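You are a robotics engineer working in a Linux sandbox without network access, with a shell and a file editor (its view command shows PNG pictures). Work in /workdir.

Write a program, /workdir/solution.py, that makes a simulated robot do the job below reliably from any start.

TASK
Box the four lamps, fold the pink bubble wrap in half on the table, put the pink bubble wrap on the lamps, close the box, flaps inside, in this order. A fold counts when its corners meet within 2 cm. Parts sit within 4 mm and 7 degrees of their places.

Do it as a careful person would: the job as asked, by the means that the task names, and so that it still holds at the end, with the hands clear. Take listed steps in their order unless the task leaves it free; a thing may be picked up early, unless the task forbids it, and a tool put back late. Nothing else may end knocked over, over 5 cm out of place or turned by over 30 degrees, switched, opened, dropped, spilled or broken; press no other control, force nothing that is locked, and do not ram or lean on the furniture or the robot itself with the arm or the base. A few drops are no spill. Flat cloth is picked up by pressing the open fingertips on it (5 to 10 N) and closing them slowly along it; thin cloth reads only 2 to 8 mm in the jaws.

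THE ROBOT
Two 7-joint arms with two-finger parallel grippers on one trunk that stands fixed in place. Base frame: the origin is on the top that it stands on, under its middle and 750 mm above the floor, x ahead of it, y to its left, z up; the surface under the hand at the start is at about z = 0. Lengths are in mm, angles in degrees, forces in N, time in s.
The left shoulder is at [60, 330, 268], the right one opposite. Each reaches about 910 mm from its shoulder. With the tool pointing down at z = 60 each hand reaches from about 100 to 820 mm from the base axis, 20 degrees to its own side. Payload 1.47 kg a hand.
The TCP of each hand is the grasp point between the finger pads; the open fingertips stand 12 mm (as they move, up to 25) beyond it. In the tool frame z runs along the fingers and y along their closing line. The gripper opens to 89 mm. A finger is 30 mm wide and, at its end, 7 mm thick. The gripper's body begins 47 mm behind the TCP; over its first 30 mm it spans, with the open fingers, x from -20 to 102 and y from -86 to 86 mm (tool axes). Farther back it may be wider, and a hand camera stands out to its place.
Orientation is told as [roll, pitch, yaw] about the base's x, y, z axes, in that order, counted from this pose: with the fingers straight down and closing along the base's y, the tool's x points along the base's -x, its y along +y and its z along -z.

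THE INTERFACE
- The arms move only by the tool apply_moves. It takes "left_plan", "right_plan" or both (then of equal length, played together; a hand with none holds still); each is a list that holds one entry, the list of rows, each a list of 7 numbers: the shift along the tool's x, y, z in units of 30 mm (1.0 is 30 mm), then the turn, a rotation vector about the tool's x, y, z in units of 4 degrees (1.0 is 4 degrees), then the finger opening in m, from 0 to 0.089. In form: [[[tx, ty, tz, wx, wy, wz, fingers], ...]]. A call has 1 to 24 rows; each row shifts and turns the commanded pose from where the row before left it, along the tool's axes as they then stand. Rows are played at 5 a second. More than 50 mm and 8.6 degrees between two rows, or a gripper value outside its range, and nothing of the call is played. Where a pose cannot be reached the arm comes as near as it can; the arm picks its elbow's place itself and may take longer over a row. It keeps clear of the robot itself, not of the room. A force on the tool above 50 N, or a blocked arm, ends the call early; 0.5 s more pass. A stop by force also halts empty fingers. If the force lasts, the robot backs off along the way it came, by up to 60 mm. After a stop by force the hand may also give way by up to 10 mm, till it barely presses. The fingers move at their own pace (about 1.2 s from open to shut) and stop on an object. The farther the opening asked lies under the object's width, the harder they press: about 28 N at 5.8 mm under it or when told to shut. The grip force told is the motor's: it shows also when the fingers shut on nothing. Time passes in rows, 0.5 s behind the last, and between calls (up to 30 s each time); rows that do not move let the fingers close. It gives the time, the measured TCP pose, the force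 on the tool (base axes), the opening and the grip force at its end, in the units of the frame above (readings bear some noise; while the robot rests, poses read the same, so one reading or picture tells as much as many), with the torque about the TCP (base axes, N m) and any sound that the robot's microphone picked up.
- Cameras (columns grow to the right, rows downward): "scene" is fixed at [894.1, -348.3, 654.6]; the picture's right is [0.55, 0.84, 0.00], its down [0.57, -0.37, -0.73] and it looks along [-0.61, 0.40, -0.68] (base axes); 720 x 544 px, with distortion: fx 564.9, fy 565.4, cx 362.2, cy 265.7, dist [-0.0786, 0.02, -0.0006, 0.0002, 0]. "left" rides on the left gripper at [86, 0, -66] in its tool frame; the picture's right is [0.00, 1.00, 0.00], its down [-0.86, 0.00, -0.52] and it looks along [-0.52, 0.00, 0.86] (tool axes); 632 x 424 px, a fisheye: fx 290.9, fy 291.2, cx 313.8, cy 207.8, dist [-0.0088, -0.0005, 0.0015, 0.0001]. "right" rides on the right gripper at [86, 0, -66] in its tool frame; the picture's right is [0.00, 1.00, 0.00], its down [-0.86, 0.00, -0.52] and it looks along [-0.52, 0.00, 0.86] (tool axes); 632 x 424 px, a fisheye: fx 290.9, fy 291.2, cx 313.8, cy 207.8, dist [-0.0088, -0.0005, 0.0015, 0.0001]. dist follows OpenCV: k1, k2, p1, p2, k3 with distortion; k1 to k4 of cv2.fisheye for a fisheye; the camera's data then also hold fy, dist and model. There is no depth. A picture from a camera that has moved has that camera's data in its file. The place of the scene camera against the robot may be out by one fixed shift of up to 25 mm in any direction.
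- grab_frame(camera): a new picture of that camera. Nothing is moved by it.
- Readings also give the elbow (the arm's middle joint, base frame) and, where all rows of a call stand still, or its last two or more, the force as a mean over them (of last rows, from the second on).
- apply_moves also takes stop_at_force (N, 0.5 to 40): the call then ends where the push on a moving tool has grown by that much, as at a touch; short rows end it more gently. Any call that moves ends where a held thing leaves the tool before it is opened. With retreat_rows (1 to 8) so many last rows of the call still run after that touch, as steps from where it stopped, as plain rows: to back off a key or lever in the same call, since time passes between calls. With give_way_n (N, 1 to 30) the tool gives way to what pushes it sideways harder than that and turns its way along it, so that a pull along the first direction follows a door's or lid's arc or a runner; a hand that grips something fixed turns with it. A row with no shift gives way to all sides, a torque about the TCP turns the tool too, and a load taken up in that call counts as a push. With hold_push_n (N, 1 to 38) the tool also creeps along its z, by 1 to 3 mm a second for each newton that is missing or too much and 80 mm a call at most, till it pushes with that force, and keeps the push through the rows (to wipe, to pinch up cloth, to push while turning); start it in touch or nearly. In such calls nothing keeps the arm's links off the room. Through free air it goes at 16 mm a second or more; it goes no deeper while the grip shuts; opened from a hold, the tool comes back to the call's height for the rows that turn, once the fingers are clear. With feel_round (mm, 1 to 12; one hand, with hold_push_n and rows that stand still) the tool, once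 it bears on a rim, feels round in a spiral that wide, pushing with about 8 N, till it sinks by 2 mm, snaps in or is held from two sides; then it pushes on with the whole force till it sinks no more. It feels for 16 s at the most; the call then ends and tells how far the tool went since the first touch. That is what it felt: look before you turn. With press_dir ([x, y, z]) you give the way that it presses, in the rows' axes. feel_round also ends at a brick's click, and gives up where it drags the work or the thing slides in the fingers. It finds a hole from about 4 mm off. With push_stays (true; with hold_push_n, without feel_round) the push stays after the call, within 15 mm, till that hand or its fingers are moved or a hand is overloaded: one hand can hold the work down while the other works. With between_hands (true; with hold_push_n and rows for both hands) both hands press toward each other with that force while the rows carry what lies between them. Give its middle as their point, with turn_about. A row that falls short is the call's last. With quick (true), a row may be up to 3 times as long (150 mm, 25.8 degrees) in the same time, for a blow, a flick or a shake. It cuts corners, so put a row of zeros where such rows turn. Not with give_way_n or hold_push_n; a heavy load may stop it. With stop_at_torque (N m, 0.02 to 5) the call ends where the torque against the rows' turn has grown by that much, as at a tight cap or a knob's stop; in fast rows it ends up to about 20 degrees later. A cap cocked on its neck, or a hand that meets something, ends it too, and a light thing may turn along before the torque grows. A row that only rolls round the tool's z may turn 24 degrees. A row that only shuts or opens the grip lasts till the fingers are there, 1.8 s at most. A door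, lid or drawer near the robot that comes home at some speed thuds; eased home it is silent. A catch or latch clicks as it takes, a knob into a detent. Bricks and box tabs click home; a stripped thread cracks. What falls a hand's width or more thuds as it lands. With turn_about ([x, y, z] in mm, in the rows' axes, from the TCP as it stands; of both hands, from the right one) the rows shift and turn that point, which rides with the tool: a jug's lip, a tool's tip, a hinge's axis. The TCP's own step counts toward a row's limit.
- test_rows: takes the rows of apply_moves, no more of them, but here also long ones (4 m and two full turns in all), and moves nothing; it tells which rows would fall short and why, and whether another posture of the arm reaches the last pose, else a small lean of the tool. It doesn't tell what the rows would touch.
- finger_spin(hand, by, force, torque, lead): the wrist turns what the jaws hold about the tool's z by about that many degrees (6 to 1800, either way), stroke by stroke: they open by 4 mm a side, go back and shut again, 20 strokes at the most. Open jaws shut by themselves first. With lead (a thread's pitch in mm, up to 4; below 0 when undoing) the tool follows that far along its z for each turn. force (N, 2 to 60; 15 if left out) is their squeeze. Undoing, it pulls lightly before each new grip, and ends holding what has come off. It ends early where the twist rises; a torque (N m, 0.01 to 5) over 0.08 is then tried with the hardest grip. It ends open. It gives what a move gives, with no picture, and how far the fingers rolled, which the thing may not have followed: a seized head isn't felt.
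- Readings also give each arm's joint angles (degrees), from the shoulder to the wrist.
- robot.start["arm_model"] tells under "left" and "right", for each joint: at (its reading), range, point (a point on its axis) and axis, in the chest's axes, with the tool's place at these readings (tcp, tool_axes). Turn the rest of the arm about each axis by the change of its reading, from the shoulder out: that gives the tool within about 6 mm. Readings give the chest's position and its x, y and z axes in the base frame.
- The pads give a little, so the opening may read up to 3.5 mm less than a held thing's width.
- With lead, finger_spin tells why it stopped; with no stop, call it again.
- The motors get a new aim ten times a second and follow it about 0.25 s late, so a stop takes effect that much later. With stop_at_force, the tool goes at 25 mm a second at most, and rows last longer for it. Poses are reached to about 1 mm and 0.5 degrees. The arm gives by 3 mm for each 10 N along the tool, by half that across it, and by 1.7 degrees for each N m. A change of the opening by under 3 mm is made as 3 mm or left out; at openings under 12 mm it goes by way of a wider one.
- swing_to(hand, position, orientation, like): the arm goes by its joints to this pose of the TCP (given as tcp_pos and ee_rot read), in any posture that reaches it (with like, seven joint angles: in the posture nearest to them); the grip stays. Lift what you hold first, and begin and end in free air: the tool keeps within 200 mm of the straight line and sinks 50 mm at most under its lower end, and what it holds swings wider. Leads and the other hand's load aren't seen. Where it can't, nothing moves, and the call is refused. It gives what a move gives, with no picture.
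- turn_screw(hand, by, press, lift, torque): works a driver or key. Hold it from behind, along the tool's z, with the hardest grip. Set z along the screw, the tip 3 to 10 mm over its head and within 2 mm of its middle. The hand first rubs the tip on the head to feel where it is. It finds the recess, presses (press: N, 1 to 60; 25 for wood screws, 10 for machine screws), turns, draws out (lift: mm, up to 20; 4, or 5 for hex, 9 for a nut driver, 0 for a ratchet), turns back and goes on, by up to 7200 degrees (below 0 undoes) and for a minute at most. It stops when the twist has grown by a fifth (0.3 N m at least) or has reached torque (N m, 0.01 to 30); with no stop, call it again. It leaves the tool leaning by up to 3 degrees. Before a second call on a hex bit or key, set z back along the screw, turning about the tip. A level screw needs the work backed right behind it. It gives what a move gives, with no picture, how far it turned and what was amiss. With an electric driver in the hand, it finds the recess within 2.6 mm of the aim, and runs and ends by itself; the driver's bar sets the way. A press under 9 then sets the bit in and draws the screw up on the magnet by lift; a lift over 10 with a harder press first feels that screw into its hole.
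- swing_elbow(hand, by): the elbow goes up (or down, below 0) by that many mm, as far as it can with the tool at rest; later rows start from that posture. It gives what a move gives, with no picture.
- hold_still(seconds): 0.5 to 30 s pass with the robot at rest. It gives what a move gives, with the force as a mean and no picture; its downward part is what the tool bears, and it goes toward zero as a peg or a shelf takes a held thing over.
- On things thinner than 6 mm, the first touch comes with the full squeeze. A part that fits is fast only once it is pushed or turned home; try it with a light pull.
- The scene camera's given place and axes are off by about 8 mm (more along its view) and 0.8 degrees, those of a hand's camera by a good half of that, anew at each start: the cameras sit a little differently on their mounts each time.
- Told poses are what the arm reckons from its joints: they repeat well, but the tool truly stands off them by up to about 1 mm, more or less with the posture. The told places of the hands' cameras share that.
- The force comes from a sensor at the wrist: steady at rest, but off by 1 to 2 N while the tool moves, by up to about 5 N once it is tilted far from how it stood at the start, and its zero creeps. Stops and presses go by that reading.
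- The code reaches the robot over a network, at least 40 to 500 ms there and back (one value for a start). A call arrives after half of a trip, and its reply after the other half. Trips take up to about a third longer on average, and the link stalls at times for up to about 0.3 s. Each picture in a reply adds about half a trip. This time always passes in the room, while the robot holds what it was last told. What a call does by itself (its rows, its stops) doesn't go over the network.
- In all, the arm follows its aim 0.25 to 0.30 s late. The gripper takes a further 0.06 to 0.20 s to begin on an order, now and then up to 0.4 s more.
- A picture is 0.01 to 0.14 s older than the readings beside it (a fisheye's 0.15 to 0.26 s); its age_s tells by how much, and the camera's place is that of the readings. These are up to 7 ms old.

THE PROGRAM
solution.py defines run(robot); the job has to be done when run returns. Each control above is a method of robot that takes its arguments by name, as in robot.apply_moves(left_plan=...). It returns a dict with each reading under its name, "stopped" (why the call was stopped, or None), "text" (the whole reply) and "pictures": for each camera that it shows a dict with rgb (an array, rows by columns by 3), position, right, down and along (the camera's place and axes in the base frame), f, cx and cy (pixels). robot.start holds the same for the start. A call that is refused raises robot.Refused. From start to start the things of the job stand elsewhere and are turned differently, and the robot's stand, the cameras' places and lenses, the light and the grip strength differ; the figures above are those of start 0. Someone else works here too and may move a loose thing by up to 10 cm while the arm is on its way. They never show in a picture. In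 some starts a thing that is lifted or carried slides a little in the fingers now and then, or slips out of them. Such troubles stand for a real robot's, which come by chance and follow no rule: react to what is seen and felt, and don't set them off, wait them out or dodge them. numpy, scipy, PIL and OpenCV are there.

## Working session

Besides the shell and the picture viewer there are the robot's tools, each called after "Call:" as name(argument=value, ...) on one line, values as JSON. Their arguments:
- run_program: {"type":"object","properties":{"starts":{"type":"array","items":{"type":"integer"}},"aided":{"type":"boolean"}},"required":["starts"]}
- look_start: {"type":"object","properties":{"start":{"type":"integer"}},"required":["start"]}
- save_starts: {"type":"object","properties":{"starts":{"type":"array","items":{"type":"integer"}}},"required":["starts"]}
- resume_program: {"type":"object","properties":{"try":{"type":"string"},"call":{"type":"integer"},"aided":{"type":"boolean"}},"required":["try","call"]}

Start 0 reads:
clock: 0.0
left_tcp_pos: [375.1, 270.4, 334.7]
left_ee_rot: [0.0, 0.0, 0.0]
left_ft_force: [0.0, 0.0, 0.0]
left_moment: [0.0, 0.0, 0.0]
left_grip_width: 88.7
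left_grasp_force: 0.1
left_joint angles: [80.0, -51.0, -43.1, 125.3, -32.2, 95.7, -134.1]
left_elbow: [60.1, 537.0, 482.0]
right_tcp_pos: [381.6, -88.2, 304.6]
right_ee_rot: [0.0, 0.0, 0.0]
right_ft_force: [0.0, 0.0, 0.0]
right_moment: [0.0, 0.0, 0.0]
right_grip_width: 88.7
right_grasp_force: 0.1
right_joint angles: [44.6, -15.0, -6.7, 119.8, -1.8, 75.1, -141.4]
right_elbow: [46.0, -352.0, 565.1]
chest position: [-0.2, 0.2, 267.9]
chest axes: [[1.0, 0.0, 0.0], [0.0, 1.0, 0.0], [0.0, 0.0, 1.0]]
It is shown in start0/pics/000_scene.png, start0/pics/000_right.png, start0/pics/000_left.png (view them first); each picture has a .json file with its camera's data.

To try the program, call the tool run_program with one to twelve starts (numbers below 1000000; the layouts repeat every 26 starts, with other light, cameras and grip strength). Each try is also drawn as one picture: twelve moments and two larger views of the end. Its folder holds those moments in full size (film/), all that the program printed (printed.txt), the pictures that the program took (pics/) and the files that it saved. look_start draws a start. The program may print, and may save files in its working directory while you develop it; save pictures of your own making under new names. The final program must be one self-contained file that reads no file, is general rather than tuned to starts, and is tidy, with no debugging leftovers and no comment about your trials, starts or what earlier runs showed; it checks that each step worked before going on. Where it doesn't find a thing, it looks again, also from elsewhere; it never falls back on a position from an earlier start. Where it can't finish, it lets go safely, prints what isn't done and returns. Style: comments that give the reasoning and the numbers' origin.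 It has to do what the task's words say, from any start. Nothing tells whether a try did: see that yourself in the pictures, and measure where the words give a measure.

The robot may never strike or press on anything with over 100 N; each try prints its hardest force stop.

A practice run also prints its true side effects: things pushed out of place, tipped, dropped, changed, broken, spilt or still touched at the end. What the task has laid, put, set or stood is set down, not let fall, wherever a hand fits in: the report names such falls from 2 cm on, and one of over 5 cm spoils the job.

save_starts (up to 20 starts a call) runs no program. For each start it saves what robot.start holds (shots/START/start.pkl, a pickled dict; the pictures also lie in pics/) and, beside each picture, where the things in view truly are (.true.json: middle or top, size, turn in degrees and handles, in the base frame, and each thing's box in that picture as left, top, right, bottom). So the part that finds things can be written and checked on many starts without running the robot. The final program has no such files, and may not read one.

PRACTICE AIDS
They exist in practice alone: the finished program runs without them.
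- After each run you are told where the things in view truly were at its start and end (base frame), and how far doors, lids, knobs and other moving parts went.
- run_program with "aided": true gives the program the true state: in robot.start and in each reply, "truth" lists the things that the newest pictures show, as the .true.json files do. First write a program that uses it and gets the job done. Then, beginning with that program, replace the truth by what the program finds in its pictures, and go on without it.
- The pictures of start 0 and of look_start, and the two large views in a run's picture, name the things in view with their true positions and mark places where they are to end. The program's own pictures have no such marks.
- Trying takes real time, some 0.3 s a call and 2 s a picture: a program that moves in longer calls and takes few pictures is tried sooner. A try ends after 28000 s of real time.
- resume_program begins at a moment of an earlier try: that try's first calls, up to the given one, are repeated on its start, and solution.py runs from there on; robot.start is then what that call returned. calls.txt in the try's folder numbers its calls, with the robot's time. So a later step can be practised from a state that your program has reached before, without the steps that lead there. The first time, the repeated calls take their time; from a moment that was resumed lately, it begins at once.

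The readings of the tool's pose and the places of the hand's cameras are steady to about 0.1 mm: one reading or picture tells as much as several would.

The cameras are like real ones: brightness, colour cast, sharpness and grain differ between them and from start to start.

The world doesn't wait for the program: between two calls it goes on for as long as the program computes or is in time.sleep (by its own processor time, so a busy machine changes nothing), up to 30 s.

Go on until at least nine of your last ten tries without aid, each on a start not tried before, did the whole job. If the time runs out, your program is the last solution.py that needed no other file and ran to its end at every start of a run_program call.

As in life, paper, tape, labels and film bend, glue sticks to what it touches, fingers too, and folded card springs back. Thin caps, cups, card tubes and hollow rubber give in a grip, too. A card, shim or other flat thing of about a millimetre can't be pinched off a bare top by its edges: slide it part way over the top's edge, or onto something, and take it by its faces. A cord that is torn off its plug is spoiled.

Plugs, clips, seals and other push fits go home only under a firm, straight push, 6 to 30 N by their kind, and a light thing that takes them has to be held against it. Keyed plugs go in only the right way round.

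```bash
cd /workdir; ls -laR . | head -50; cat start0/pics/*.json; nproc; free -g; python3 -c "import sys; print(sys.version)"; pip list 2>/dev/null
```

```text
.:
total 16
drwxr-xr-x  4 agent agent 4096 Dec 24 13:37 .
drwxr-xr-x 22 root  root  4096 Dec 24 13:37 ..
drwxr-xr-x  2 agent agent 4096 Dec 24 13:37 pics
drwxr-xr-x  3 agent agent 4096 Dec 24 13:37 start0

./pics:
total 8
drwxr-xr-x 2 agent agent 4096 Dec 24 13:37 .
drwxr-xr-x 4 agent agent 4096 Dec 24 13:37 ..

./start0:
total 12
drwxr-xr-x 3 agent agent 4096 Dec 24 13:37 .
drwxr-xr-x 4 agent agent 4096 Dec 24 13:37 ..
drwxr-xr-x 2 agent agent 4096 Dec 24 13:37 pics

./start0/pics:
total 1284
drwxr-xr-x 2 agent agent   4096 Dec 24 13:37 .
drwxr-xr-x 3 agent agent   4096 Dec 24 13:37 ..
-rw-r--r-- 1 agent agent    270 Jan  1  1970 000_left.json
-rw-r--r-- 1 agent agent 370759 Jan  1  1970 000_left.png
-rw-r--r-- 1 agent agent    270 Jan  1  1970 000_right.json
-rw-r--r-- 1 agent agent 392022 Jan  1  1970 000_right.png
-rw-r--r-- 1 agent agent    271 Jan  1  1970 000_scene.json
-rw-r--r-- 1 agent agent 527123 Jan  1  1970 000_scene.png
{"position": [289.6, 271.3, 401.1], "right": [-0.0015, 1.0, -0.0007], "down": [0.8555, 0.0016, 0.5178], "along": [0.5178, 0.0002, -0.8555], "f": 290.9, "cx": 313.8, "cy": 207.8, "fy": 291.2, "dist": [-0.0088, -0.0005, 0.0015, 0.0001], "model": "fisheye", "age_s": 0.195}{"position": [295.4, -88.6, 370.3], "right": [-0.0015, 1.0, -0.0004], "down": [0.8551, 0.0015, 0.5184], "along": [0.5184, 0.0003, -0.8551], "f": 290.9, "cx": 313.8, "cy": 207.8, "fy": 291.2, "dist": [-0.0088, -0.0005, 0.0015, 0.0001], "model": "fisheye", "age_s": 0.176}{"position": [894.1, -348.3, 654.6], "right": [0.5462, 0.8377, 0.0], "down": [0.5695, -0.3713, -0.7333], "along": [-0.6143, 0.4005, -0.6799], "f": 564.9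, "cx": 362.2, "cy": 265.7, "fy": 565.4, "dist": [-0.0786, 0.02, -0.0006, 0.0002, 0], "model": "radial", "age_s": 0.04}2
               total        used        free      shared  buff/cache   available
Mem:               3           0           3           0           0           3
Swap:              0           0           0
3.13.15 (main, Aug  5 2026, 12:25:43) [GCC 15.3.0]
```

View /workdir/start0/pics/000_scene.png

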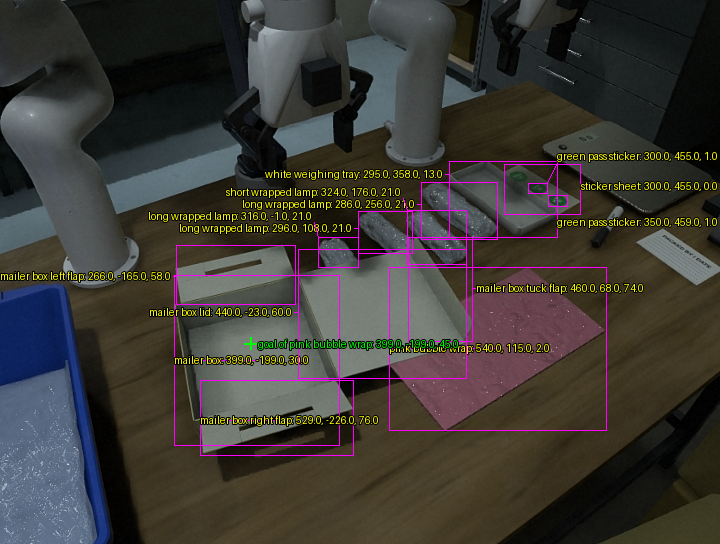

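View /workdir/start0/pics/000_right.png

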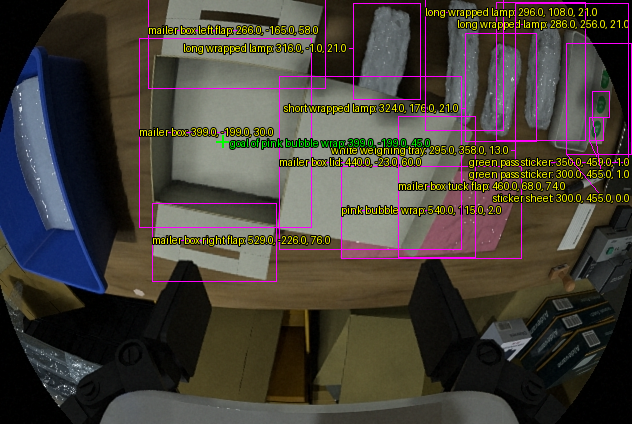

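View /workdir/start0/pics/000_left.png

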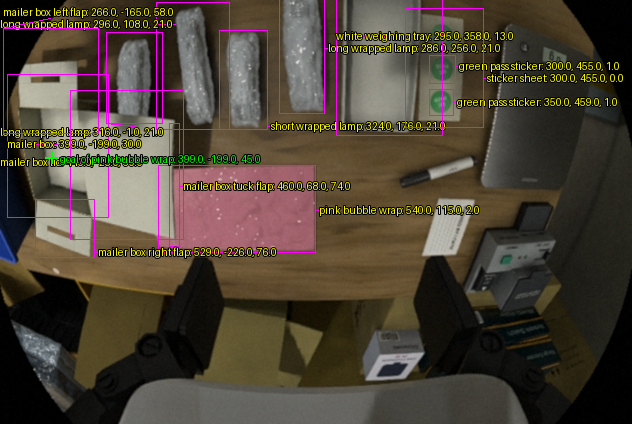

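Call:
save_starts(starts=[0,1,2,3,4,5,6,7,8,9,10,11,12,13,14,15,16,17,18,19])

```text
shots/0: start.pkl, pics/000_scene.true.json, pics/000_right.true.json, pics/000_left.true.json
shots/1: start.pkl, pics/000_scene.true.json, pics/000_right.true.json, pics/000_left.true.json
shots/2: start.pkl, pics/000_scene.true.json, pics/000_right.true.json, pics/000_left.true.json
shots/3: start.pkl, pics/000_scene.true.json, pics/000_right.true.json, pics/000_left.true.json
shots/4: start.pkl, pics/000_scene.true.json, pics/000_right.true.json, pics/000_left.true.json
shots/5: start.pkl, pics/000_scene.true.json, pics/000_right.true.json, pics/000_left.true.json
shots/6: start.pkl, pics/000_scene.true.json, pics/000_right.true.json, pics/000_left.true.json
shots/7: start.pkl, pics/000_scene.true.json, pics/000_right.true.json, pics/000_left.true.json
shots/8: start.pkl, pics/000_scene.true.json, pics/000_right.true.json, pics/000_left.true.json
shots/9: start.pkl, pics/000_scene.true.json, pics/000_right.true.json, pics/000_left.true.json
shots/10: start.pkl, pics/000_scene.true.json, pics/000_right.true.json, pics/000_left.true.json
shots/11: start.pkl, pics/000_scene.true.json, pics/000_right.true.json, pics/000_left.true.json
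shots/12: start.pkl, pics/000_scene.true.json, pics/000_right.true.json, pics/000_left.true.json
shots/13: start.pkl, pics/000_scene.true.json, pics/000_right.true.json, pics/000_left.true.json
shots/14: start.pkl, pics/000_scene.true.json, pics/000_right.true.json, pics/000_left.true.json
shots/15: start.pkl, pics/000_scene.true.json, pics/000_right.true.json, pics/000_left.true.json
shots/16: start.pkl, pics/000_scene.true.json, pics/000_right.true.json, pics/000_left.true.json
shots/17: start.pkl, pics/000_scene.true.json, pics/000_right.true.json, pics/000_left.true.json
shots/18: start.pkl, pics/000_scene.true.json, pics/000_right.true.json, pics/000_left.true.json
shots/19: start.pkl, pics/000_scene.true.json, pics/000_right.true.json, pics/000_left.true.json
```

Call:
look_start(start=1)

```text
clock: 0.0
left_tcp_pos: [363.1, 146.0, 341.5]
left_ee_rot: [0.0, 0.0, 0.0]
left_ft_force: [0.0, 0.0, 0.0]
left_moment: [0.0, 0.0, 0.0]
left_grip_width: 88.8
left_grasp_force: 0.0
left_joint angles: [53.5, -25.4, -17.4, 121.5, -7.4, 82.9, -141.4]
left_elbow: [25.2, 404.0, 554.1]
right_tcp_pos: [417.8, -200.1, 300.6]
right_ee_rot: [0.0, -0.1, -0.1]
right_ft_force: [0.0, 0.0, 0.0]
right_moment: [0.0, 0.0, 0.0]
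right_grip_width: 88.8
right_grasp_force: 0.0
right_joint angles: [81.1, -32.0, -48.2, 123.1, -23.7, 80.3, -138.2]
right_elbow: [78.9, -460.0, 534.8]
chest position: [-0.1, -0.1, 268.0]
chest axes: [[1.0, -0.0002, 0.0], [0.0002, 1.0, 0.0], [0.0, 0.0, 1.0]]
pictures: runs/002_start1/pics/000_scene.png, runs/002_start1/pics/000_right.png, runs/002_start1/pics/000_left.png
```

```bash
cd /workdir; ls shots/0 shots/0/pics; cat shots/0/pics/000_scene.true.json; echo; python3 -c "
import pickle
d=pickle.load(open('shots/0/start.pkl','rb'))
for k,v in d.items():
    if k=='pictures':
        for c,p in v.items(): print(c,{a:(b.shape if a=='rgb' else b) for a,b in p.items()})
    else: print(k,v)
"; python3 -c "import cv2,scipy,numpy,PIL; print(cv2.__version__, scipy.__version__, numpy.__version__, PIL.__version__)"; python3 -c "import matplotlib"; python3 -c "import mujoco"; python3 -c "import sklearn"; python3 -c "import torch"; which gcc
```

```text
shots/0:
pics
start.pkl

shots/0/pics:
000_left.json
000_left.png
000_left.true.json
000_right.json
000_right.png
000_right.true.json
000_scene.json
000_scene.png
000_scene.true.json
{"time_s": 0.0, "things": [{"name": "mailer box", "centre": [399.0, -199.0, 30.0], "size": [200.0, 182.0, 60.0], "yaw": -13.0, "tilt": 0, "foot_top_z": [0.0, 60.0], "box": [174, 275, 339, 445]}, {"name": "long wrapped lamp", "centre": [286.0, 256.0, 21.0], "size": [51.0, 170.0, 42.0], "yaw": -87.0, "tilt": 0, "foot_top_z": [0.0, 42.0], "box": [421, 182, 497, 239]}, {"name": "short wrapped lamp", "centre": [324.0, 176.0, 21.0], "size": [44.0, 134.0, 42.0], "yaw": -92.0, "tilt": 0, "foot_top_z": [0.0, 42.0], "box": [407, 210, 466, 264]}, {"name": "long wrapped lamp", "centre": [296.0, 108.0, 21.0], "size": [40.0, 171.0, 42.0], "yaw": -88.0, "tilt": 0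, "foot_top_z": [0.0, 42.0], "box": [358, 211, 412, 253]}, {"name": "long wrapped lamp", "centre": [316.0, -1.0, 21.0], "size": [51.0, 158.0, 42.0], "yaw": -100.0, "tilt": 0, "foot_top_z": [0.0, 42.0], "box": [318, 237, 358, 267]}, {"name": "pink bubble wrap", "centre": [540.0, 115.0, 2.0], "corners": [[622.0, -40.0, 2.0], [622.0, 270.0, 2.0], [458.0, 270.0, 2.0], [458.0, -40.0, 3.0]], "top_z": 3.0, "own_corners": [[458.0, 270.0, 2.0], [458.0, -40.0, 3.0], [622.0, -40.0, 2.0], [622.0, 270.0, 2.0]], "lies_open": 1.0, "box": [389, 267, 606, 430]}, {"name": "table", "top": [350.0, 50.0, 0.0], "size": [1460.0, 800.0], "yaw": -90.0}, {"name": "lamps", "top": [399.0, -199.0, 45.0], "size": [190.0, 172.0], "yaw": -13.0}, {"name": "mailer box lid", "centre": [440.0, -23.0, 60.0], "handles": [[458.0, 55.0, 58.0]], "moves": "turns", "axis": [-0.97, 0.23, 0.0], "pivot": [420.0, -110.0, 62.0], "now": 180.9, "shut_open": [0.0, 180.0], "box": [298, 249, 466, 378]}, {"name": "mailer box left flap", "centre": [266.0, -165.0, 58.0], "handles": [[233.0, -160.0, 57.0]], "moves": "turns", "axis": [-0.23, -0.97, 0.0], "pivot": [302.0, -176.0, 58.0], "now": 180.1, "shut_open": [0.0, 180.0], "box": [176, 245, 295, 304]}, {"name": "mailer box tuck flap", "centre": [460.0, 68.0, 74.0], "handles": [[462.0, 71.0, 80.0]], "moves": "turns", "axis": [0.97, -0.23, 0.0], "pivot": [460.0, 62.0, 60.0], "now": 68.0, "shut_open": [90.0, 0.0], "box": [408, 237, 472, 341]}, {"name": "mailer box right flap", "centre": [529.0, -226.0, 76.0], "handles": [[557.0, -236.0, 90.0]], "moves": "turns", "axis": [0.23, 0.97, 0.0], "pivot": [496.0, -221.0, 58.0], "now": 152.1, "shut_open": [0.0, 180.0], "box": [200, 380, 353, 455]}, {"name": "white weighing tray", "centre": [295.0, 358.0, 13.0], "size": [100.0, 200.0, 25.0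], "yaw": -90.0, "tilt": 0, "foot_top_z": [0.0, 25.0], "box": [449, 161, 557, 237]}, {"name": "green pass sticker", "centre": [350.0, 459.0, 1.0], "size": [36.0, 36.0, 0.0], "yaw": -70.0, "tilt": 0, "foot_top_z": [1.0, 1.0], "box": [548, 195, 567, 206]}, {"name": "green pass sticker", "centre": [300.0, 455.0, 1.0], "size": [36.0, 36.0, 0.0], "yaw": -80.0, "tilt": 0, "foot_top_z": [1.0, 1.0], "box": [528, 183, 547, 193]}, {"name": "sticker sheet", "centre": [300.0, 455.0, 0.0], "size": [70.0, 160.0, 0.0], "yaw": -86.0, "tilt": 0, "foot_top_z": [0.0, 0.0], "box": [504, 164, 580, 214]}]}
stopped None
text clock: 0.0
left_tcp_pos: [375.1, 270.4, 334.7]
left_ee_rot: [0.0, 0.0, 0.0]
left_ft_force: [0.0, 0.0, 0.0]
left_moment: [0.0, 0.0, 0.0]
left_grip_width: 88.7
left_grasp_force: 0.1
left_joint angles: [80.0, -51.0, -43.1, 125.3, -32.2, 95.7, -134.1]
left_elbow: [60.1, 537.0, 482.0]
right_tcp_pos: [381.6, -88.2, 304.6]
right_ee_rot: [0.0, 0.0, 0.0]
right_ft_force: [0.0, 0.0, 0.0]
right_moment: [0.0, 0.0, 0.0]
right_grip_width: 88.7
right_grasp_force: 0.1
right_joint angles: [44.6, -15.0, -6.7, 119.8, -1.8, 75.1, -141.4]
right_elbow: [46.0, -352.0, 565.1]
chest position: [-0.2, 0.2, 267.9]
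chest axes: [[1.0, 0.0, 0.0], [0.0, 1.0, 0.0], [0.0, 0.0, 1.0]]
clock 0.0
left_tcp_pos [375.1, 270.4, 334.7]
left_ee_rot [0.0, 0.0, 0.0]
left_ft_force [0.0, 0.0, 0.0]
left_moment [0.0, 0.0, 0.0]
left_grip_width 88.7
left_grasp_force 0.1
left_joint angles [80.0, -51.0, -43.1, 125.3, -32.2, 95.7, -134.1]
left_elbow [60.1, 537.0, 482.0]
right_tcp_pos [381.6, -88.2, 304.6]
right_ee_rot [0.0, 0.0, 0.0]
right_ft_force [0.0, 0.0, 0.0]
right_moment [0.0, 0.0, 0.0]
right_grip_width 88.7
right_grasp_force 0.1
right_joint angles [44.6, -15.0, -6.7, 119.8, -1.8, 75.1, -141.4]
right_elbow [46.0, -352.0, 565.1]
chest position [-0.2, 0.2, 267.9]
chest axes [[1.0, 0.0, 0.0], [0.0, 1.0, 0.0], [0.0, 0.0, 1.0]]
scene {'position': array([ 894.1, -348.3,  654.6]), 'right': array([0.5462, 0.8377, 0.    ]), 'down': array([ 0.5695, -0.3713, -0.7333]), 'along': array([-0.6143,  0.4005, -0.6799]), 'f': 564.9, 'cx': 362.2, 'cy': 265.7, 'fy': 565.4, 'dist': array([-0.0786,  0.02  , -0.0006,  0.0002,  0.    ]), 'model': 'radial', 'age_s': 0.04, 'rgb': (544, 720, 3)}
right {'position': array([295.4, -88.6, 370.3]), 'right': array([-1.5e-03,  1.0e+00, -4.0e-04]), 'down': array([0.8551, 0.0015, 0.5184]), 'along': array([ 5.184e-01,  3.000e-04, -8.551e-01]), 'f': 290.9, 'cx': 313.8, 'cy': 207.8, 'fy': 291.2, 'dist': array([-0.0088, -0.0005,  0.0015,  0.0001]), 'model': 'fisheye', 'age_s': 0.176, 'rgb': (424, 632, 3)}
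left {'position': array([289.6, 271.3, 401.1]), 'right': array([-1.5e-03,  1.0e+00, -7.0e-04]), 'down': array([0.8555, 0.0016, 0.5178]), 'along': array([ 5.178e-01,  2.000e-04, -8.555e-01]), 'f': 290.9, 'cx': 313.8, 'cy': 207.8, 'fy': 291.2, 'dist': array([-0.0088, -0.0005,  0.0015,  0.0001]), 'model': 'fisheye', 'age_s': 0.195, 'rgb': (424, 632, 3)}
arm_model {'left': {'at': [79.99, -50.97, -43.08, 125.3, -32.22, 95.69, -134.1], 'range': [[-175.0, 175.0], [-116.0, 118.0], [-175.0, 175.0], [-3.0, 181.0], [-175.0, 175.0], [-95.0, 178.0], [-175.0, 175.0]], 'point': [[60.0, 330.0, 0.0], [60.0, 330.0, 0.0], [20.5, 554.2, 184.5], [60.0, 536.6, 214.3], [322.2, 325.2, 313.5], [322.2, 325.2, 313.5], [375.0, 270.6, 216.5]], 'axis': [[0.0, 0.0, -1.0], [0.9848, 0.1738, 0.0], [0.135, -0.765, -0.6297], [0.6446, 0.5504, -0.5306], [-0.6922, 0.7149, -0.0992], [0.7185, 0.6956, -0.0001], [0.0001, 0.0001, 1.0]], 'slides': [False, False, False, False, False, False, False], 'tcp': [375.0, 270.6, 66.7], 'tool_axes': [[-1.0, 0.0004, 0.0001], [0.0004, 1.0, -0.0001], [-0.0001, -0.0001, -1.0]]}, 'right': {'at': [44.55, -15.01, -6.7, 119.79, -1.81, 75.13, -141.44], 'range': [[-175.0, 175.0], [-116.0, 118.0], [-175.0, 175.0], [-3.0, 181.0], [-175.0, 175.0], [-95.0, 178.0], [-175.0, 175.0]], 'point': [[60.0, -330.0, 0.0], [60.0, -330.0, 0.0], [5.9, -383.3, 283.0], [46.1, -352.3, 296.5], [322.1, -135.6, 283.5], [322.1, -135.6, 283.5], [381.5, -88.2, 186.5]], 'axis': [[0.0, 0.0, 1.0], [-0.7016, 0.7126, 0.0], [-0.1846, -0.1818, 0.9659], [-0.6164, 0.7868, 0.0302], [0.756, 0.6022, -0.2566], [-0.6231, 0.7822, -0.0002], [0.0002, -0.0001, -1.0]], 'slides': [False, False, False, False, False, False, False], 'tcp': [381.6, -88.2, 36.7], 'tool_axes': [[-1.0, 0.0003, -0.0002], [0.0003, 1.0, -0.0001], [0.0002, -0.0001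, -1.0]]}}
4.12.0 1.16.1 2.3.5 12.3.0Traceback (most recent call last):
  File "<string>", line 1, in <module>
    import matplotlib
ModuleNotFoundError: No module named 'matplotlib'
Traceback (most recent call last):
  File "<string>", line 1, in <module>
    import sklearn
ModuleNotFoundError: No module named 'sklearn'
Traceback (most recent call last):
  File "<string>", line 1, in <module>
    import torch
ModuleNotFoundError: No module named 'torch'
which: no gcc in (/usr/local/sbin:/usr/local/bin:/usr/sbin:/usr/bin:/sbin:/bin)
```

Call:
save_starts(starts=[20,21,22,23,24,25,26,27,28,29,30,31,32,33,34,35,36,37,38,39])

```text
shots/20: start.pkl, pics/000_scene.true.json, pics/000_right.true.json, pics/000_left.true.json
shots/21: start.pkl, pics/000_scene.true.json, pics/000_right.true.json, pics/000_left.true.json
shots/22: start.pkl, pics/000_scene.true.json, pics/000_right.true.json, pics/000_left.true.json
shots/23: start.pkl, pics/000_scene.true.json, pics/000_right.true.json, pics/000_left.true.json
shots/24: start.pkl, pics/000_scene.true.json, pics/000_right.true.json, pics/000_left.true.json
shots/25: start.pkl, pics/000_scene.true.json, pics/000_right.true.json, pics/000_left.true.json
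shots/26: start.pkl, pics/000_scene.true.json, pics/000_right.true.json, pics/000_left.true.json
shots/27: start.pkl, pics/000_scene.true.json, pics/000_right.true.json, pics/000_left.true.json
shots/28: start.pkl, pics/000_scene.true.json, pics/000_right.true.json, pics/000_left.true.json
shots/29: start.pkl, pics/000_scene.true.json, pics/000_right.true.json, pics/000_left.true.json
shots/30: start.pkl, pics/000_scene.true.json, pics/000_right.true.json, pics/000_left.true.json
shots/31: start.pkl, pics/000_scene.true.json, pics/000_right.true.json, pics/000_left.true.json
shots/32: start.pkl, pics/000_scene.true.json, pics/000_right.true.json, pics/000_left.true.json
shots/33: start.pkl, pics/000_scene.true.json, pics/000_right.true.json, pics/000_left.true.json
shots/34: start.pkl, pics/000_scene.true.json, pics/000_right.true.json, pics/000_left.true.json
shots/35: start.pkl, pics/000_scene.true.json, pics/000_right.true.json, pics/000_left.true.json
shots/36: start.pkl, pics/000_scene.true.json, pics/000_right.true.json, pics/000_left.true.json
shots/37: start.pkl, pics/000_scene.true.json, pics/000_right.true.json, pics/000_left.true.json
shots/38: start.pkl, pics/000_scene.true.json, pics/000_right.true.json, pics/000_left.true.json
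shots/39: start.pkl, pics/000_scene.true.json, pics/000_right.true.json, pics/000_left.true.json
```

View /workdir/runs/002_start1/pics/000_scene.png

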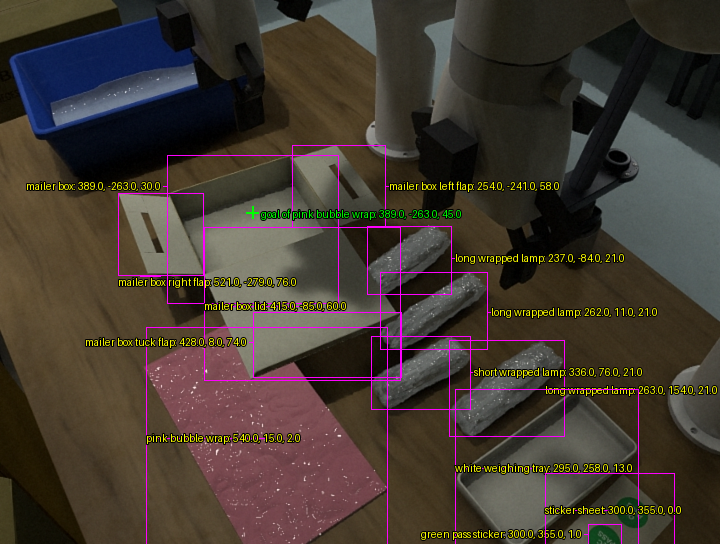

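```bash
cd /workdir; mkdir -p dev; cat > dev/common.py <<'E'
import pickle, json, numpy as np, cv2
def load(s):
    d=pickle.load(open(f'/workdir/shots/{s}/start.pkl','rb'))
    return d
def truth(s):
    out={}; lamps=[]
    for c in ('scene','left','right'):
        for t in json.load(open(f'/workdir/shots/{s}/pics/000_{c}.true.json'))['things']:
            if 'wrapped lamp' in t['name']:
                if not any(l['centre']==t['centre'] for l in lamps): lamps.append(t)
            else: out.setdefault(t['name'],t)
    out['L']=sorted(lamps,key=lambda t:t['centre'][1])
    return out
E
python3 - <<'E'
import sys; sys.path.insert(0,'/workdir/dev')
from common import *
for s in range(40):
    t=truth(s); d=load(s)
    b=t['mailer box']; w=t['pink bubble wrap']
    print(s,'box',b['centre'][:2],b['size'],b['yaw'],'lid',t['mailer box lid']['now'],'L',t['mailer box left flap']['now'],'R',t['mailer box right flap']['now'],'T',t['mailer box tuck flap']['now'],'wrap',w['own_corners'], 'cam',d['pictures']['scene']['position'])
    print('     ',[(l['name'][0],l['centre'][:2],l['size'],l['yaw']) for l in t['L']])
E
```

```text
0 box [399.0, -199.0] [200.0, 182.0, 60.0] -13.0 lid 180.9 L 180.1 R 152.1 T 68.0 wrap [[458.0, 270.0, 2.0], [458.0, -40.0, 3.0], [622.0, -40.0, 2.0], [622.0, 270.0, 2.0]] cam [ 894.1 -348.3  654.6]
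      [('l', [316.0, -1.0], [51.0, 158.0, 42.0], -100.0), ('l', [296.0, 108.0], [40.0, 171.0, 42.0], -88.0), ('s', [324.0, 176.0], [44.0, 134.0, 42.0], -92.0), ('l', [286.0, 256.0], [51.0, 170.0, 42.0], -87.0)]
1 box [389.0, -263.0] [200.0, 182.0, 60.0] -8.0 lid 180.9 L 180.1 R 152.1 T 68.0 wrap [[458.0, 170.0, 2.0], [457.0, -140.0, 3.0], [622.0, -140.0, 2.0], [623.0, 170.0, 2.0]] cam [648.8 398.  735.2]
      [('l', [237.0, -84.0], [51.0, 158.0, 42.0], -83.0), ('l', [262.0, 11.0], [40.0, 171.0, 42.0], -88.0), ('s', [336.0, 76.0], [44.0, 134.0, 42.0], -94.0), ('l', [263.0, 154.0], [51.0, 170.0, 42.0], -87.0)]Traceback (most recent call last):
  File "<stdin>", line 6, in <module>
KeyError: 'mailer box right flap'
```

```bash
cd /workdir; python3 - <<'E'
import sys; sys.path.insert(0,'/workdir/dev')
from common import *
for k in range(2):
    ims=[cv2.resize(load(s)['pictures']['scene']['rgb'],(480,363),interpolation=cv2.INTER_AREA) for s in range(k*12,k*12+12)]
    m=np.vstack([np.hstack(ims[i*4:i*4+4]) for i in range(3)])
    cv2.imwrite(f'dev/m{k}.png',m[:,:,::-1])
E
```

```text
(no output)
```

```bash
cd /workdir; python3 - <<'E'
import sys; sys.path.insert(0,'/workdir/dev')
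from common import *
for s in range(40):
    t=truth(s); d=load(s)
    b=t['mailer box']; w=t['pink bubble wrap']
    g=lambda n:t.get(n,{}).get('now')
    print(s,'box',b['centre'][:2],b['size'],b['yaw'],'lid',g('mailer box lid'),g('mailer box left flap'),g('mailer box right flap'),g('mailer box tuck flap'),'wrap',[[int(x) for x in c[:2]] for c in w['own_corners']], 'cam',d['pictures']['scene']['position'])
    print('     ',[(l['name'][0],[int(x) for x in l['centre'][:2]],[int(x) for x in l['size']],int(l['yaw'])) for l in t['L']], [k for k in t if 'mailer' not in k and k not in ('L','lamps','table','pink bubble wrap')] if s<3 else '')
E
```

```text
0 box [399.0, -199.0] [200.0, 182.0, 60.0] -13.0 lid 180.9 180.1 152.1 68.0 wrap [[458, 270], [458, -40], [622, -40], [622, 270]] cam [ 894.1 -348.3  654.6]
      [('l', [316, -1], [51, 158, 42], -100), ('l', [296, 108], [40, 171, 42], -88), ('s', [324, 176], [44, 134, 42], -92), ('l', [286, 256], [51, 170, 42], -87)] ['white weighing tray', 'green pass sticker', 'sticker sheet']
1 box [389.0, -263.0] [200.0, 182.0, 60.0] -8.0 lid 180.9 180.1 152.1 68.0 wrap [[458, 170], [457, -140], [622, -140], [623, 170]] cam [648.8 398.  735.2]
      [('l', [237, -84], [51, 158, 42], -83), ('l', [262, 11], [40, 171, 42], -88), ('s', [336, 76], [44, 134, 42], -94), ('l', [263, 154], [51, 170, 42], -87)] ['white weighing tray', 'green pass sticker', 'sticker sheet', 'marker pen']
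2 box [512.0, -207.0] [200.0, 182.0, 60.0] -43.0 lid 180.9 180.1 None None wrap [[458, 270], [458, -40], [622, -40], [623, 270]] cam [1071.8 -237.2  671. ]
      [('l', [370, 35], [51, 158, 42], -82), ('l', [258, 113], [40, 171, 42], -86), ('s', [299, 182], [44, 134, 42], -95), ('l', [342, 256], [51, 170, 42], -93)] ['white weighing tray', 'marker pen', 'green pass sticker', 'sticker sheet']
3 box [251.0, -189.0] [200.0, 182.0, 60.0] -74.0 lid 180.4 180.1 152.0 68.0 wrap [[455, 313], [455, 3], [619, 3], [620, 313]] cam [774.4 272.6 712.8]
      [('l', [367, 4], [51, 158, 42], -78), ('l', [309, 111], [40, 171, 42], -95), ('s', [384, 180], [44, 134, 42], -91), ('l', [271, 253], [51, 170, 42], 85)] 
4 box [282.0, -86.0] [200.0, 182.0, 60.0] -22.0 lid 180.9 None 152.1 68.0 wrap [[458, 370], [458, 60], [623, 60], [623, 370]] cam [894.4 546.  560.5]
      [('l', [323, 114], [51, 158, 42], -65), ('l', [310, 210], [40, 171, 42], -88), ('s', [318, 277], [44, 134, 42], -91), ('l', [284, 358], [51, 170, 42], -83)] 
5 box [246.0, -240.0] [200.0, 182.0, 60.0] -73.0 lid 180.4 180.1 152.0 68.0 wrap [[458, 170], [457, -140], [622, -140], [623, 170]] cam [759.8  46.9 756.8]
      [('l', [236, -65], [51, 158, 42], -85), ('l', [315, 11], [40, 171, 42], -91), ('s', [307, 85], [44, 134, 42], -92), ('l', [273, 157], [51, 170, 42], -92)] 
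6 box [287.0, -130.0] [200.0, 182.0, 60.0] -87.0 lid 180.9 180.1 152.1 68.0 wrap [[458, 320], [458, 10], [622, 10], [622, 320]] cam [ 413.8 -545.   702.2]
      [('l', [346, 66], [51, 158, 42], -69), ('l', [316, 160], [40, 171, 42], -85), ('s', [278, 231], [44, 134, 42], -91), ('l', [317, 308], [51, 170, 42], -89)] 
7 box [328.0, -61.0] [200.0, 182.0, 60.0] -14.0 lid 180.9 180.1 152.1 68.0 wrap [[458, 370], [458, 60], [623, 60], [623, 370]] cam [929.8 312.  574.6]
      [('l', [216, 98], [51, 158, 42], 87), ('l', [310, 210], [40, 171, 42], -88), ('s', [361, 277], [44, 134, 42], -94), ('l', [340, 361], [51, 170, 42], -89)] 
8 box [388.0, -192.0] [200.0, 182.0, 60.0] -71.0 lid 180.9 180.1 152.1 68.0 wrap [[458, 270], [458, -40], [622, -40], [623, 270]] cam [838.9  -1.9 823.4]
      [('l', [304, 4], [51, 158, 42], -85), ('l', [295, 109], [40, 171, 42], -90), ('s', [319, 177], [44, 134, 42], -95), ('l', [364, 251], [51, 170, 42], -92)] 
9 box [296.0, -216.0] [200.0, 182.0, 60.0] -95.0 lid 180.9 180.1 152.1 68.0 wrap [[458, 220], [457, -90], [622, -90], [623, 220]] cam [1022.7 -374.8 1022.1]
      [('l', [345, -4], [51, 158, 42], -88), ('l', [307, 63], [40, 171, 42], -88), ('s', [310, 130], [44, 134, 42], -88), ('l', [280, 202], [51, 170, 42], -91)] 
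10 box [408.0, -187.0] [200.0, 182.0, 60.0] -18.0 lid 180.9 180.1 152.1 68.0 wrap [[458, 270], [458, -40], [622, -40], [623, 270]] cam [1232.   -12.4  932.6]
      [('l', [345, 22], [51, 158, 42], -93), ('l', [296, 109], [40, 171, 42], -88), ('s', [342, 181], [44, 134, 42], -93), ('l', [303, 254], [51, 170, 42], -94)] 
11 box [307.0, -281.0] [200.0, 182.0, 60.0] -55.0 lid 180.9 180.1 152.1 68.0 wrap [[458, 170], [457, -140], [622, -140], [623, 170]] cam [857.3 -36.9 775.4]
      [('l', [272, -72], [51, 158, 42], -90), ('l', [296, 14], [40, 171, 42], -86), ('s', [274, 78], [44, 134, 42], -90), ('l', [321, 154], [51, 170, 42], -93)] 
12 box [466.0, -271.0] [200.0, 182.0, 60.0] 76.0 lid 180.9 180.1 152.1 68.0 wrap [[458, 170], [457, -140], [622, -140], [623, 170]] cam [1025.1 -856.7  752.3]
      [('l', [225, -91], [51, 158, 42], -67), ('l', [318, 11], [40, 171, 42], -89), ('s', [341, 75], [44, 134, 42], -95), ('l', [325, 148], [51, 170, 42], -92)] 
13 box [439.0, -202.0] [200.0, 182.0, 60.0] -78.0 lid 180.9 180.1 152.1 68.0 wrap [[458, 270], [458, -40], [622, -40], [622, 270]] cam [ 605.2 -768.5  564.4]
      [('l', [225, 13], [51, 158, 42], -62), ('l', [261, 111], [40, 171, 42], 89), ('s', [244, 183], [44, 134, 42], -99), ('l', [245, 262], [51, 170, 42], -91)] 
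14 box [317.0, -157.0] [200.0, 182.0, 60.0] -15.0 lid 180.9 180.1 152.1 68.0 wrap [[458, 270], [458, -40], [622, -40], [622, 270]] cam [1131.1  593.7  699.9]
      [('l', [286, 28], [51, 158, 42], -86), ('l', [331, 112], [40, 171, 42], -95), ('s', [310, 180], [44, 134, 42], -88), ('l', [218, 254], [51, 170, 42], -88)] 
15 box [344.0, -232.0] [200.0, 182.0, 60.0] -17.0 lid 180.9 180.1 152.1 68.0 wrap [[458, 220], [457, -90], [622, -90], [623, 220]] cam [743.8 161.6 806.3]
      [('l', [220, -49], [51, 158, 42], -73), ('l', [338, 63], [40, 171, 42], -87), ('s', [327, 140], [44, 134, 42], -89), ('l', [304, 208], [51, 170, 42], -90)] 
16 box [404.0, -272.0] [200.0, 182.0, 60.0] 26.0 lid 180.9 180.1 152.1 68.0 wrap [[458, 170], [457, -140], [622, -140], [623, 170]] cam [1285.1   92.2  745.6]
      [('l', [295, -81], [51, 158, 42], -73), ('l', [310, 10], [40, 171, 42], -88), ('s', [300, 71], [44, 134, 42], -90), ('l', [320, 158], [51, 170, 42], -83)] 
17 box [308.0, -190.0] [200.0, 182.0, 60.0] -4.0 lid 180.9 180.1 152.1 68.0 wrap [[458, 270], [458, -40], [622, -40], [622, 270]] cam [ 970.2  145.4 1056.3]
      [('l', [216, 10], [51, 158, 42], -84), ('l', [276, 110], [40, 171, 42], -85), ('s', [310, 180], [44, 134, 42], -88), ('l', [290, 257], [51, 170, 42], -88)] 
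18 box [350.0, -240.0] [200.0, 182.0, 60.0] -18.0 lid 180.9 180.1 152.1 68.0 wrap [[458, 270], [458, -40], [622, -40], [623, 270]] cam [1039.7 -254.4 1044.7]
      [('l', [251, 5], [51, 158, 42], -87), ('l', [282, 110], [40, 171, 42], -90), ('s', [328, 180], [44, 134, 42], -90), ('l', [232, 257], [51, 170, 42], -89)] 
19 box [389.0, -183.0] [200.0, 182.0, 60.0] -36.0 lid 185.6 194.3 152.3 68.0 wrap [[458, 270], [458, -40], [622, -40], [623, 270]] cam [980.8 -13.5 647.2]
      [('l', [255, 21], [51, 158, 42], -77), ('l', [344, 110], [40, 171, 42], -85), ('s', [310, 180], [44, 134, 42], -88), ('l', [320, 247], [51, 170, 42], -91)] 
20 box [243.0, -55.0] [200.0, 182.0, 60.0] -100.0 lid 180.9 180.1 None 68.0 wrap [[408, 370], [408, 60], [573, 60], [573, 370]] cam [ 796.9 -390.   573.3]
      [('l', [299, 113], [51, 158, 42], -85), ('l', [304, 208], [40, 171, 42], -91), ('s', [244, 281], [44, 134, 42], -97), ('l', [299, 357], [51, 170, 42], -93)] 
21 box [405.0, -177.0] [200.0, 182.0, 60.0] -4.0 lid 180.9 180.1 152.1 68.0 wrap [[458, 270], [458, -40], [622, -40], [622, 270]] cam [851.8 304.6 674. ]
      [('l', [293, 28], [51, 158, 42], -100), ('l', [301, 103], [40, 171, 42], -91), ('s', [304, 190], [44, 134, 42], -94), ('l', [313, 263], [51, 170, 42], -88)] 
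22 box [385.0, -196.0] [200.0, 182.0, 60.0] -95.0 lid 180.9 180.1 152.1 68.0 wrap [[458, 270], [458, -40], [622, -40], [622, 270]] cam [ 194.1 -642.8  740.4]
      [('l', [247, 6], [51, 158, 42], -68), ('l', [318, 110], [40, 171, 42], -87), ('s', [349, 186], [44, 134, 42], -89), ('l', [351, 259], [51, 170, 42], -84)] 
23 box [335.0, -221.0] [200.0, 182.0, 60.0] -11.0 lid 180.9 180.1 152.1 68.0 wrap [[458, 220], [457, -90], [622, -90], [623, 220]] cam [831.   49.9 746.1]
      [('l', [278, 55], [40, 171, 42], -93), ('s', [350, 132], [44, 134, 42], -90), ('l', [295, 203], [51, 170, 42], -90)] 
24 box [333.0, -185.0] [200.0, 182.0, 60.0] -94.0 lid 180.9 180.1 152.1 68.0 wrap [[458, 270], [458, -40], [622, -40], [623, 270]] cam [ 866.  -270.9  737. ]
      [('l', [351, 9], [51, 158, 42], -119), ('l', [346, 112], [40, 171, 42], -93), ('s', [287, 175], [44, 134, 42], -91), ('l', [291, 263], [51, 170, 42], -88)] 
25 box [360.0, -186.0] [200.0, 182.0, 60.0] -7.0 lid 180.9 180.1 152.1 68.0 wrap [[458, 270], [458, -40], [622, -40], [623, 270]] cam [1324.3  -66.6  682.1]
      [('l', [327, -2], [51, 158, 42], 114), ('l', [226, 103], [40, 171, 42], -98), ('s', [374, 181], [44, 134, 42], -94), ('l', [335, 258], [51, 170, 42], -90)] 
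26 box [399.0, -199.0] [200.0, 182.0, 60.0] -13.0 lid 180.9 180.1 152.1 68.0 wrap [[458, 270], [458, -40], [622, -40], [623, 270]] cam [899.6 575.3 827.3]
      [('l', [316, -1], [51, 158, 42], -100), ('l', [296, 108], [40, 171, 42], -88), ('s', [324, 176], [44, 134, 42], -92), ('l', [287, 256], [51, 170, 42], -87)] 
27 box [389.0, -263.0] [200.0, 182.0, 60.0] -8.0 lid 180.9 180.1 152.1 68.0 wrap [[458, 170], [457, -140], [622, -140], [623, 170]] cam [1110.3  272.2  921. ]
      [('l', [237, -84], [51, 158, 42], -83), ('l', [262, 11], [40, 171, 42], -88), ('s', [336, 76], [44, 134, 42], -94), ('l', [263, 154], [51, 170, 42], -87)] 
28 box [512.0, -207.0] [200.0, 182.0, 60.0] -43.0 lid 180.9 180.1 152.1 68.0 wrap [[458, 270], [458, -40], [622, -40], [622, 270]] cam [1067.3 -149.4  716.5]
      [('l', [370, 35], [51, 158, 42], -82), ('l', [258, 113], [40, 171, 42], -86), ('s', [299, 182], [44, 134, 42], -95), ('l', [342, 256], [51, 170, 42], -93)] 
29 box [251.0, -189.0] [200.0, 182.0, 60.0] -74.0 lid 180.4 180.1 152.0 68.0 wrap [[455, 313], [455, 3], [619, 3], [619, 313]] cam [ 968.2 -194.6  602.3]
      [('l', [367, 4], [51, 158, 42], -78), ('l', [309, 111], [40, 171, 42], -95), ('s', [384, 180], [44, 134, 42], -91), ('l', [271, 253], [51, 170, 42], 85)] 
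30 box [282.0, -86.0] [200.0, 182.0, 60.0] -22.0 lid 180.9 None 152.1 68.0 wrap [[458, 370], [458, 60], [622, 60], [622, 370]] cam [ 951.   554.9 1060.2]
      [('l', [323, 114], [51, 158, 42], -65), ('l', [310, 210], [40, 171, 42], -88), ('s', [318, 277], [44, 134, 42], -91), ('l', [284, 358], [51, 170, 42], -83)] 
31 box [246.0, -240.0] [200.0, 182.0, 60.0] -73.0 lid 180.4 180.1 152.0 68.0 wrap [[458, 170], [457, -140], [622, -140], [623, 170]] cam [ 863.  -352.   630.3]
      [('l', [236, -65], [51, 158, 42], -85), ('l', [315, 11], [40, 171, 42], -91), ('s', [307, 85], [44, 134, 42], -92), ('l', [273, 157], [51, 170, 42], -92)] 
32 box [287.0, -130.0] [200.0, 182.0, 60.0] -87.0 lid 180.9 180.1 152.1 68.0 wrap [[458, 320], [458, 10], [622, 10], [622, 320]] cam [977.5 -66.3 576.4]
      [('l', [346, 66], [51, 158, 42], -69), ('l', [316, 160], [40, 171, 42], -85), ('s', [278, 231], [44, 134, 42], -91), ('l', [317, 308], [51, 170, 42], -89)] 
33 box [328.0, -61.0] [200.0, 182.0, 60.0] -14.0 lid 180.9 180.1 152.1 68.0 wrap [[458, 370], [458, 60], [623, 60], [623, 370]] cam [967.6 180.3 559.4]
      [('l', [216, 98], [51, 158, 42], 87), ('l', [310, 210], [40, 171, 42], -88), ('s', [361, 277], [44, 134, 42], -94), ('l', [340, 361], [51, 170, 42], -89)] 
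34 box [388.0, -192.0] [200.0, 182.0, 60.0] -71.0 lid 180.9 180.1 152.1 68.0 wrap [[458, 270], [458, -40], [622, -40], [622, 270]] cam [594.3 446.7 765. ]
      [('l', [304, 4], [51, 158, 42], -85), ('l', [295, 109], [40, 171, 42], -90), ('s', [319, 177], [44, 134, 42], -95), ('l', [364, 251], [51, 170, 42], -92)] 
35 box [296.0, -216.0] [200.0, 182.0, 60.0] -95.0 lid 180.9 180.1 152.1 68.0 wrap [[458, 220], [457, -90], [622, -90], [623, 220]] cam [ 755.  -460.7  707.9]
      [('l', [345, -4], [51, 158, 42], -88), ('l', [307, 63], [40, 171, 42], -88), ('s', [310, 130], [44, 134, 42], -88), ('l', [280, 202], [51, 170, 42], -91)] 
36 box [408.0, -187.0] [200.0, 182.0, 60.0] -18.0 lid 180.9 180.1 152.1 68.0 wrap [[458, 270], [458, -40], [622, -40], [623, 270]] cam [ 949.8 -178.   706.5]
      [('l', [345, 22], [51, 158, 42], -93), ('l', [296, 109], [40, 171, 42], -88), ('s', [342, 181], [44, 134, 42], -93), ('l', [303, 254], [51, 170, 42], -94)] 
37 box [307.0, -281.0] [200.0, 182.0, 60.0] -55.0 lid 180.9 180.1 152.1 68.0 wrap [[458, 170], [457, -140], [622, -140], [623, 170]] cam [1008.4 -397.9 1073.3]
      [('l', [272, -72], [51, 158, 42], -90), ('l', [296, 14], [40, 171, 42], -86), ('s', [274, 78], [44, 134, 42], -90), ('l', [321, 154], [51, 170, 42], -93)] 
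38 box [466.0, -271.0] [200.0, 182.0, 60.0] 76.0 lid 180.9 180.1 152.1 68.0 wrap [[458, 170], [457, -140], [622, -140], [623, 170]] cam [ 862.3 -499.6  648.5]
      [('l', [225, -91], [51, 158, 42], -67), ('l', [318, 11], [40, 171, 42], -89), ('s', [341, 75], [44, 134, 42], -95), ('l', [325, 148], [51, 170, 42], -92)] 
39 box [439.0, -202.0] [200.0, 182.0, 60.0] -78.0 lid 180.9 180.1 152.1 68.0 wrap [[458, 270], [458, -40], [622, -40], [623, 270]] cam [ 962.8 -355.3  724.9]
      [('l', [225, 13], [51, 158, 42], -62), ('l', [261, 111], [40, 171, 42], 89), ('s', [244, 183], [44, 134, 42], -99), ('l', [245, 262], [51, 170, 42], -91)] 
```

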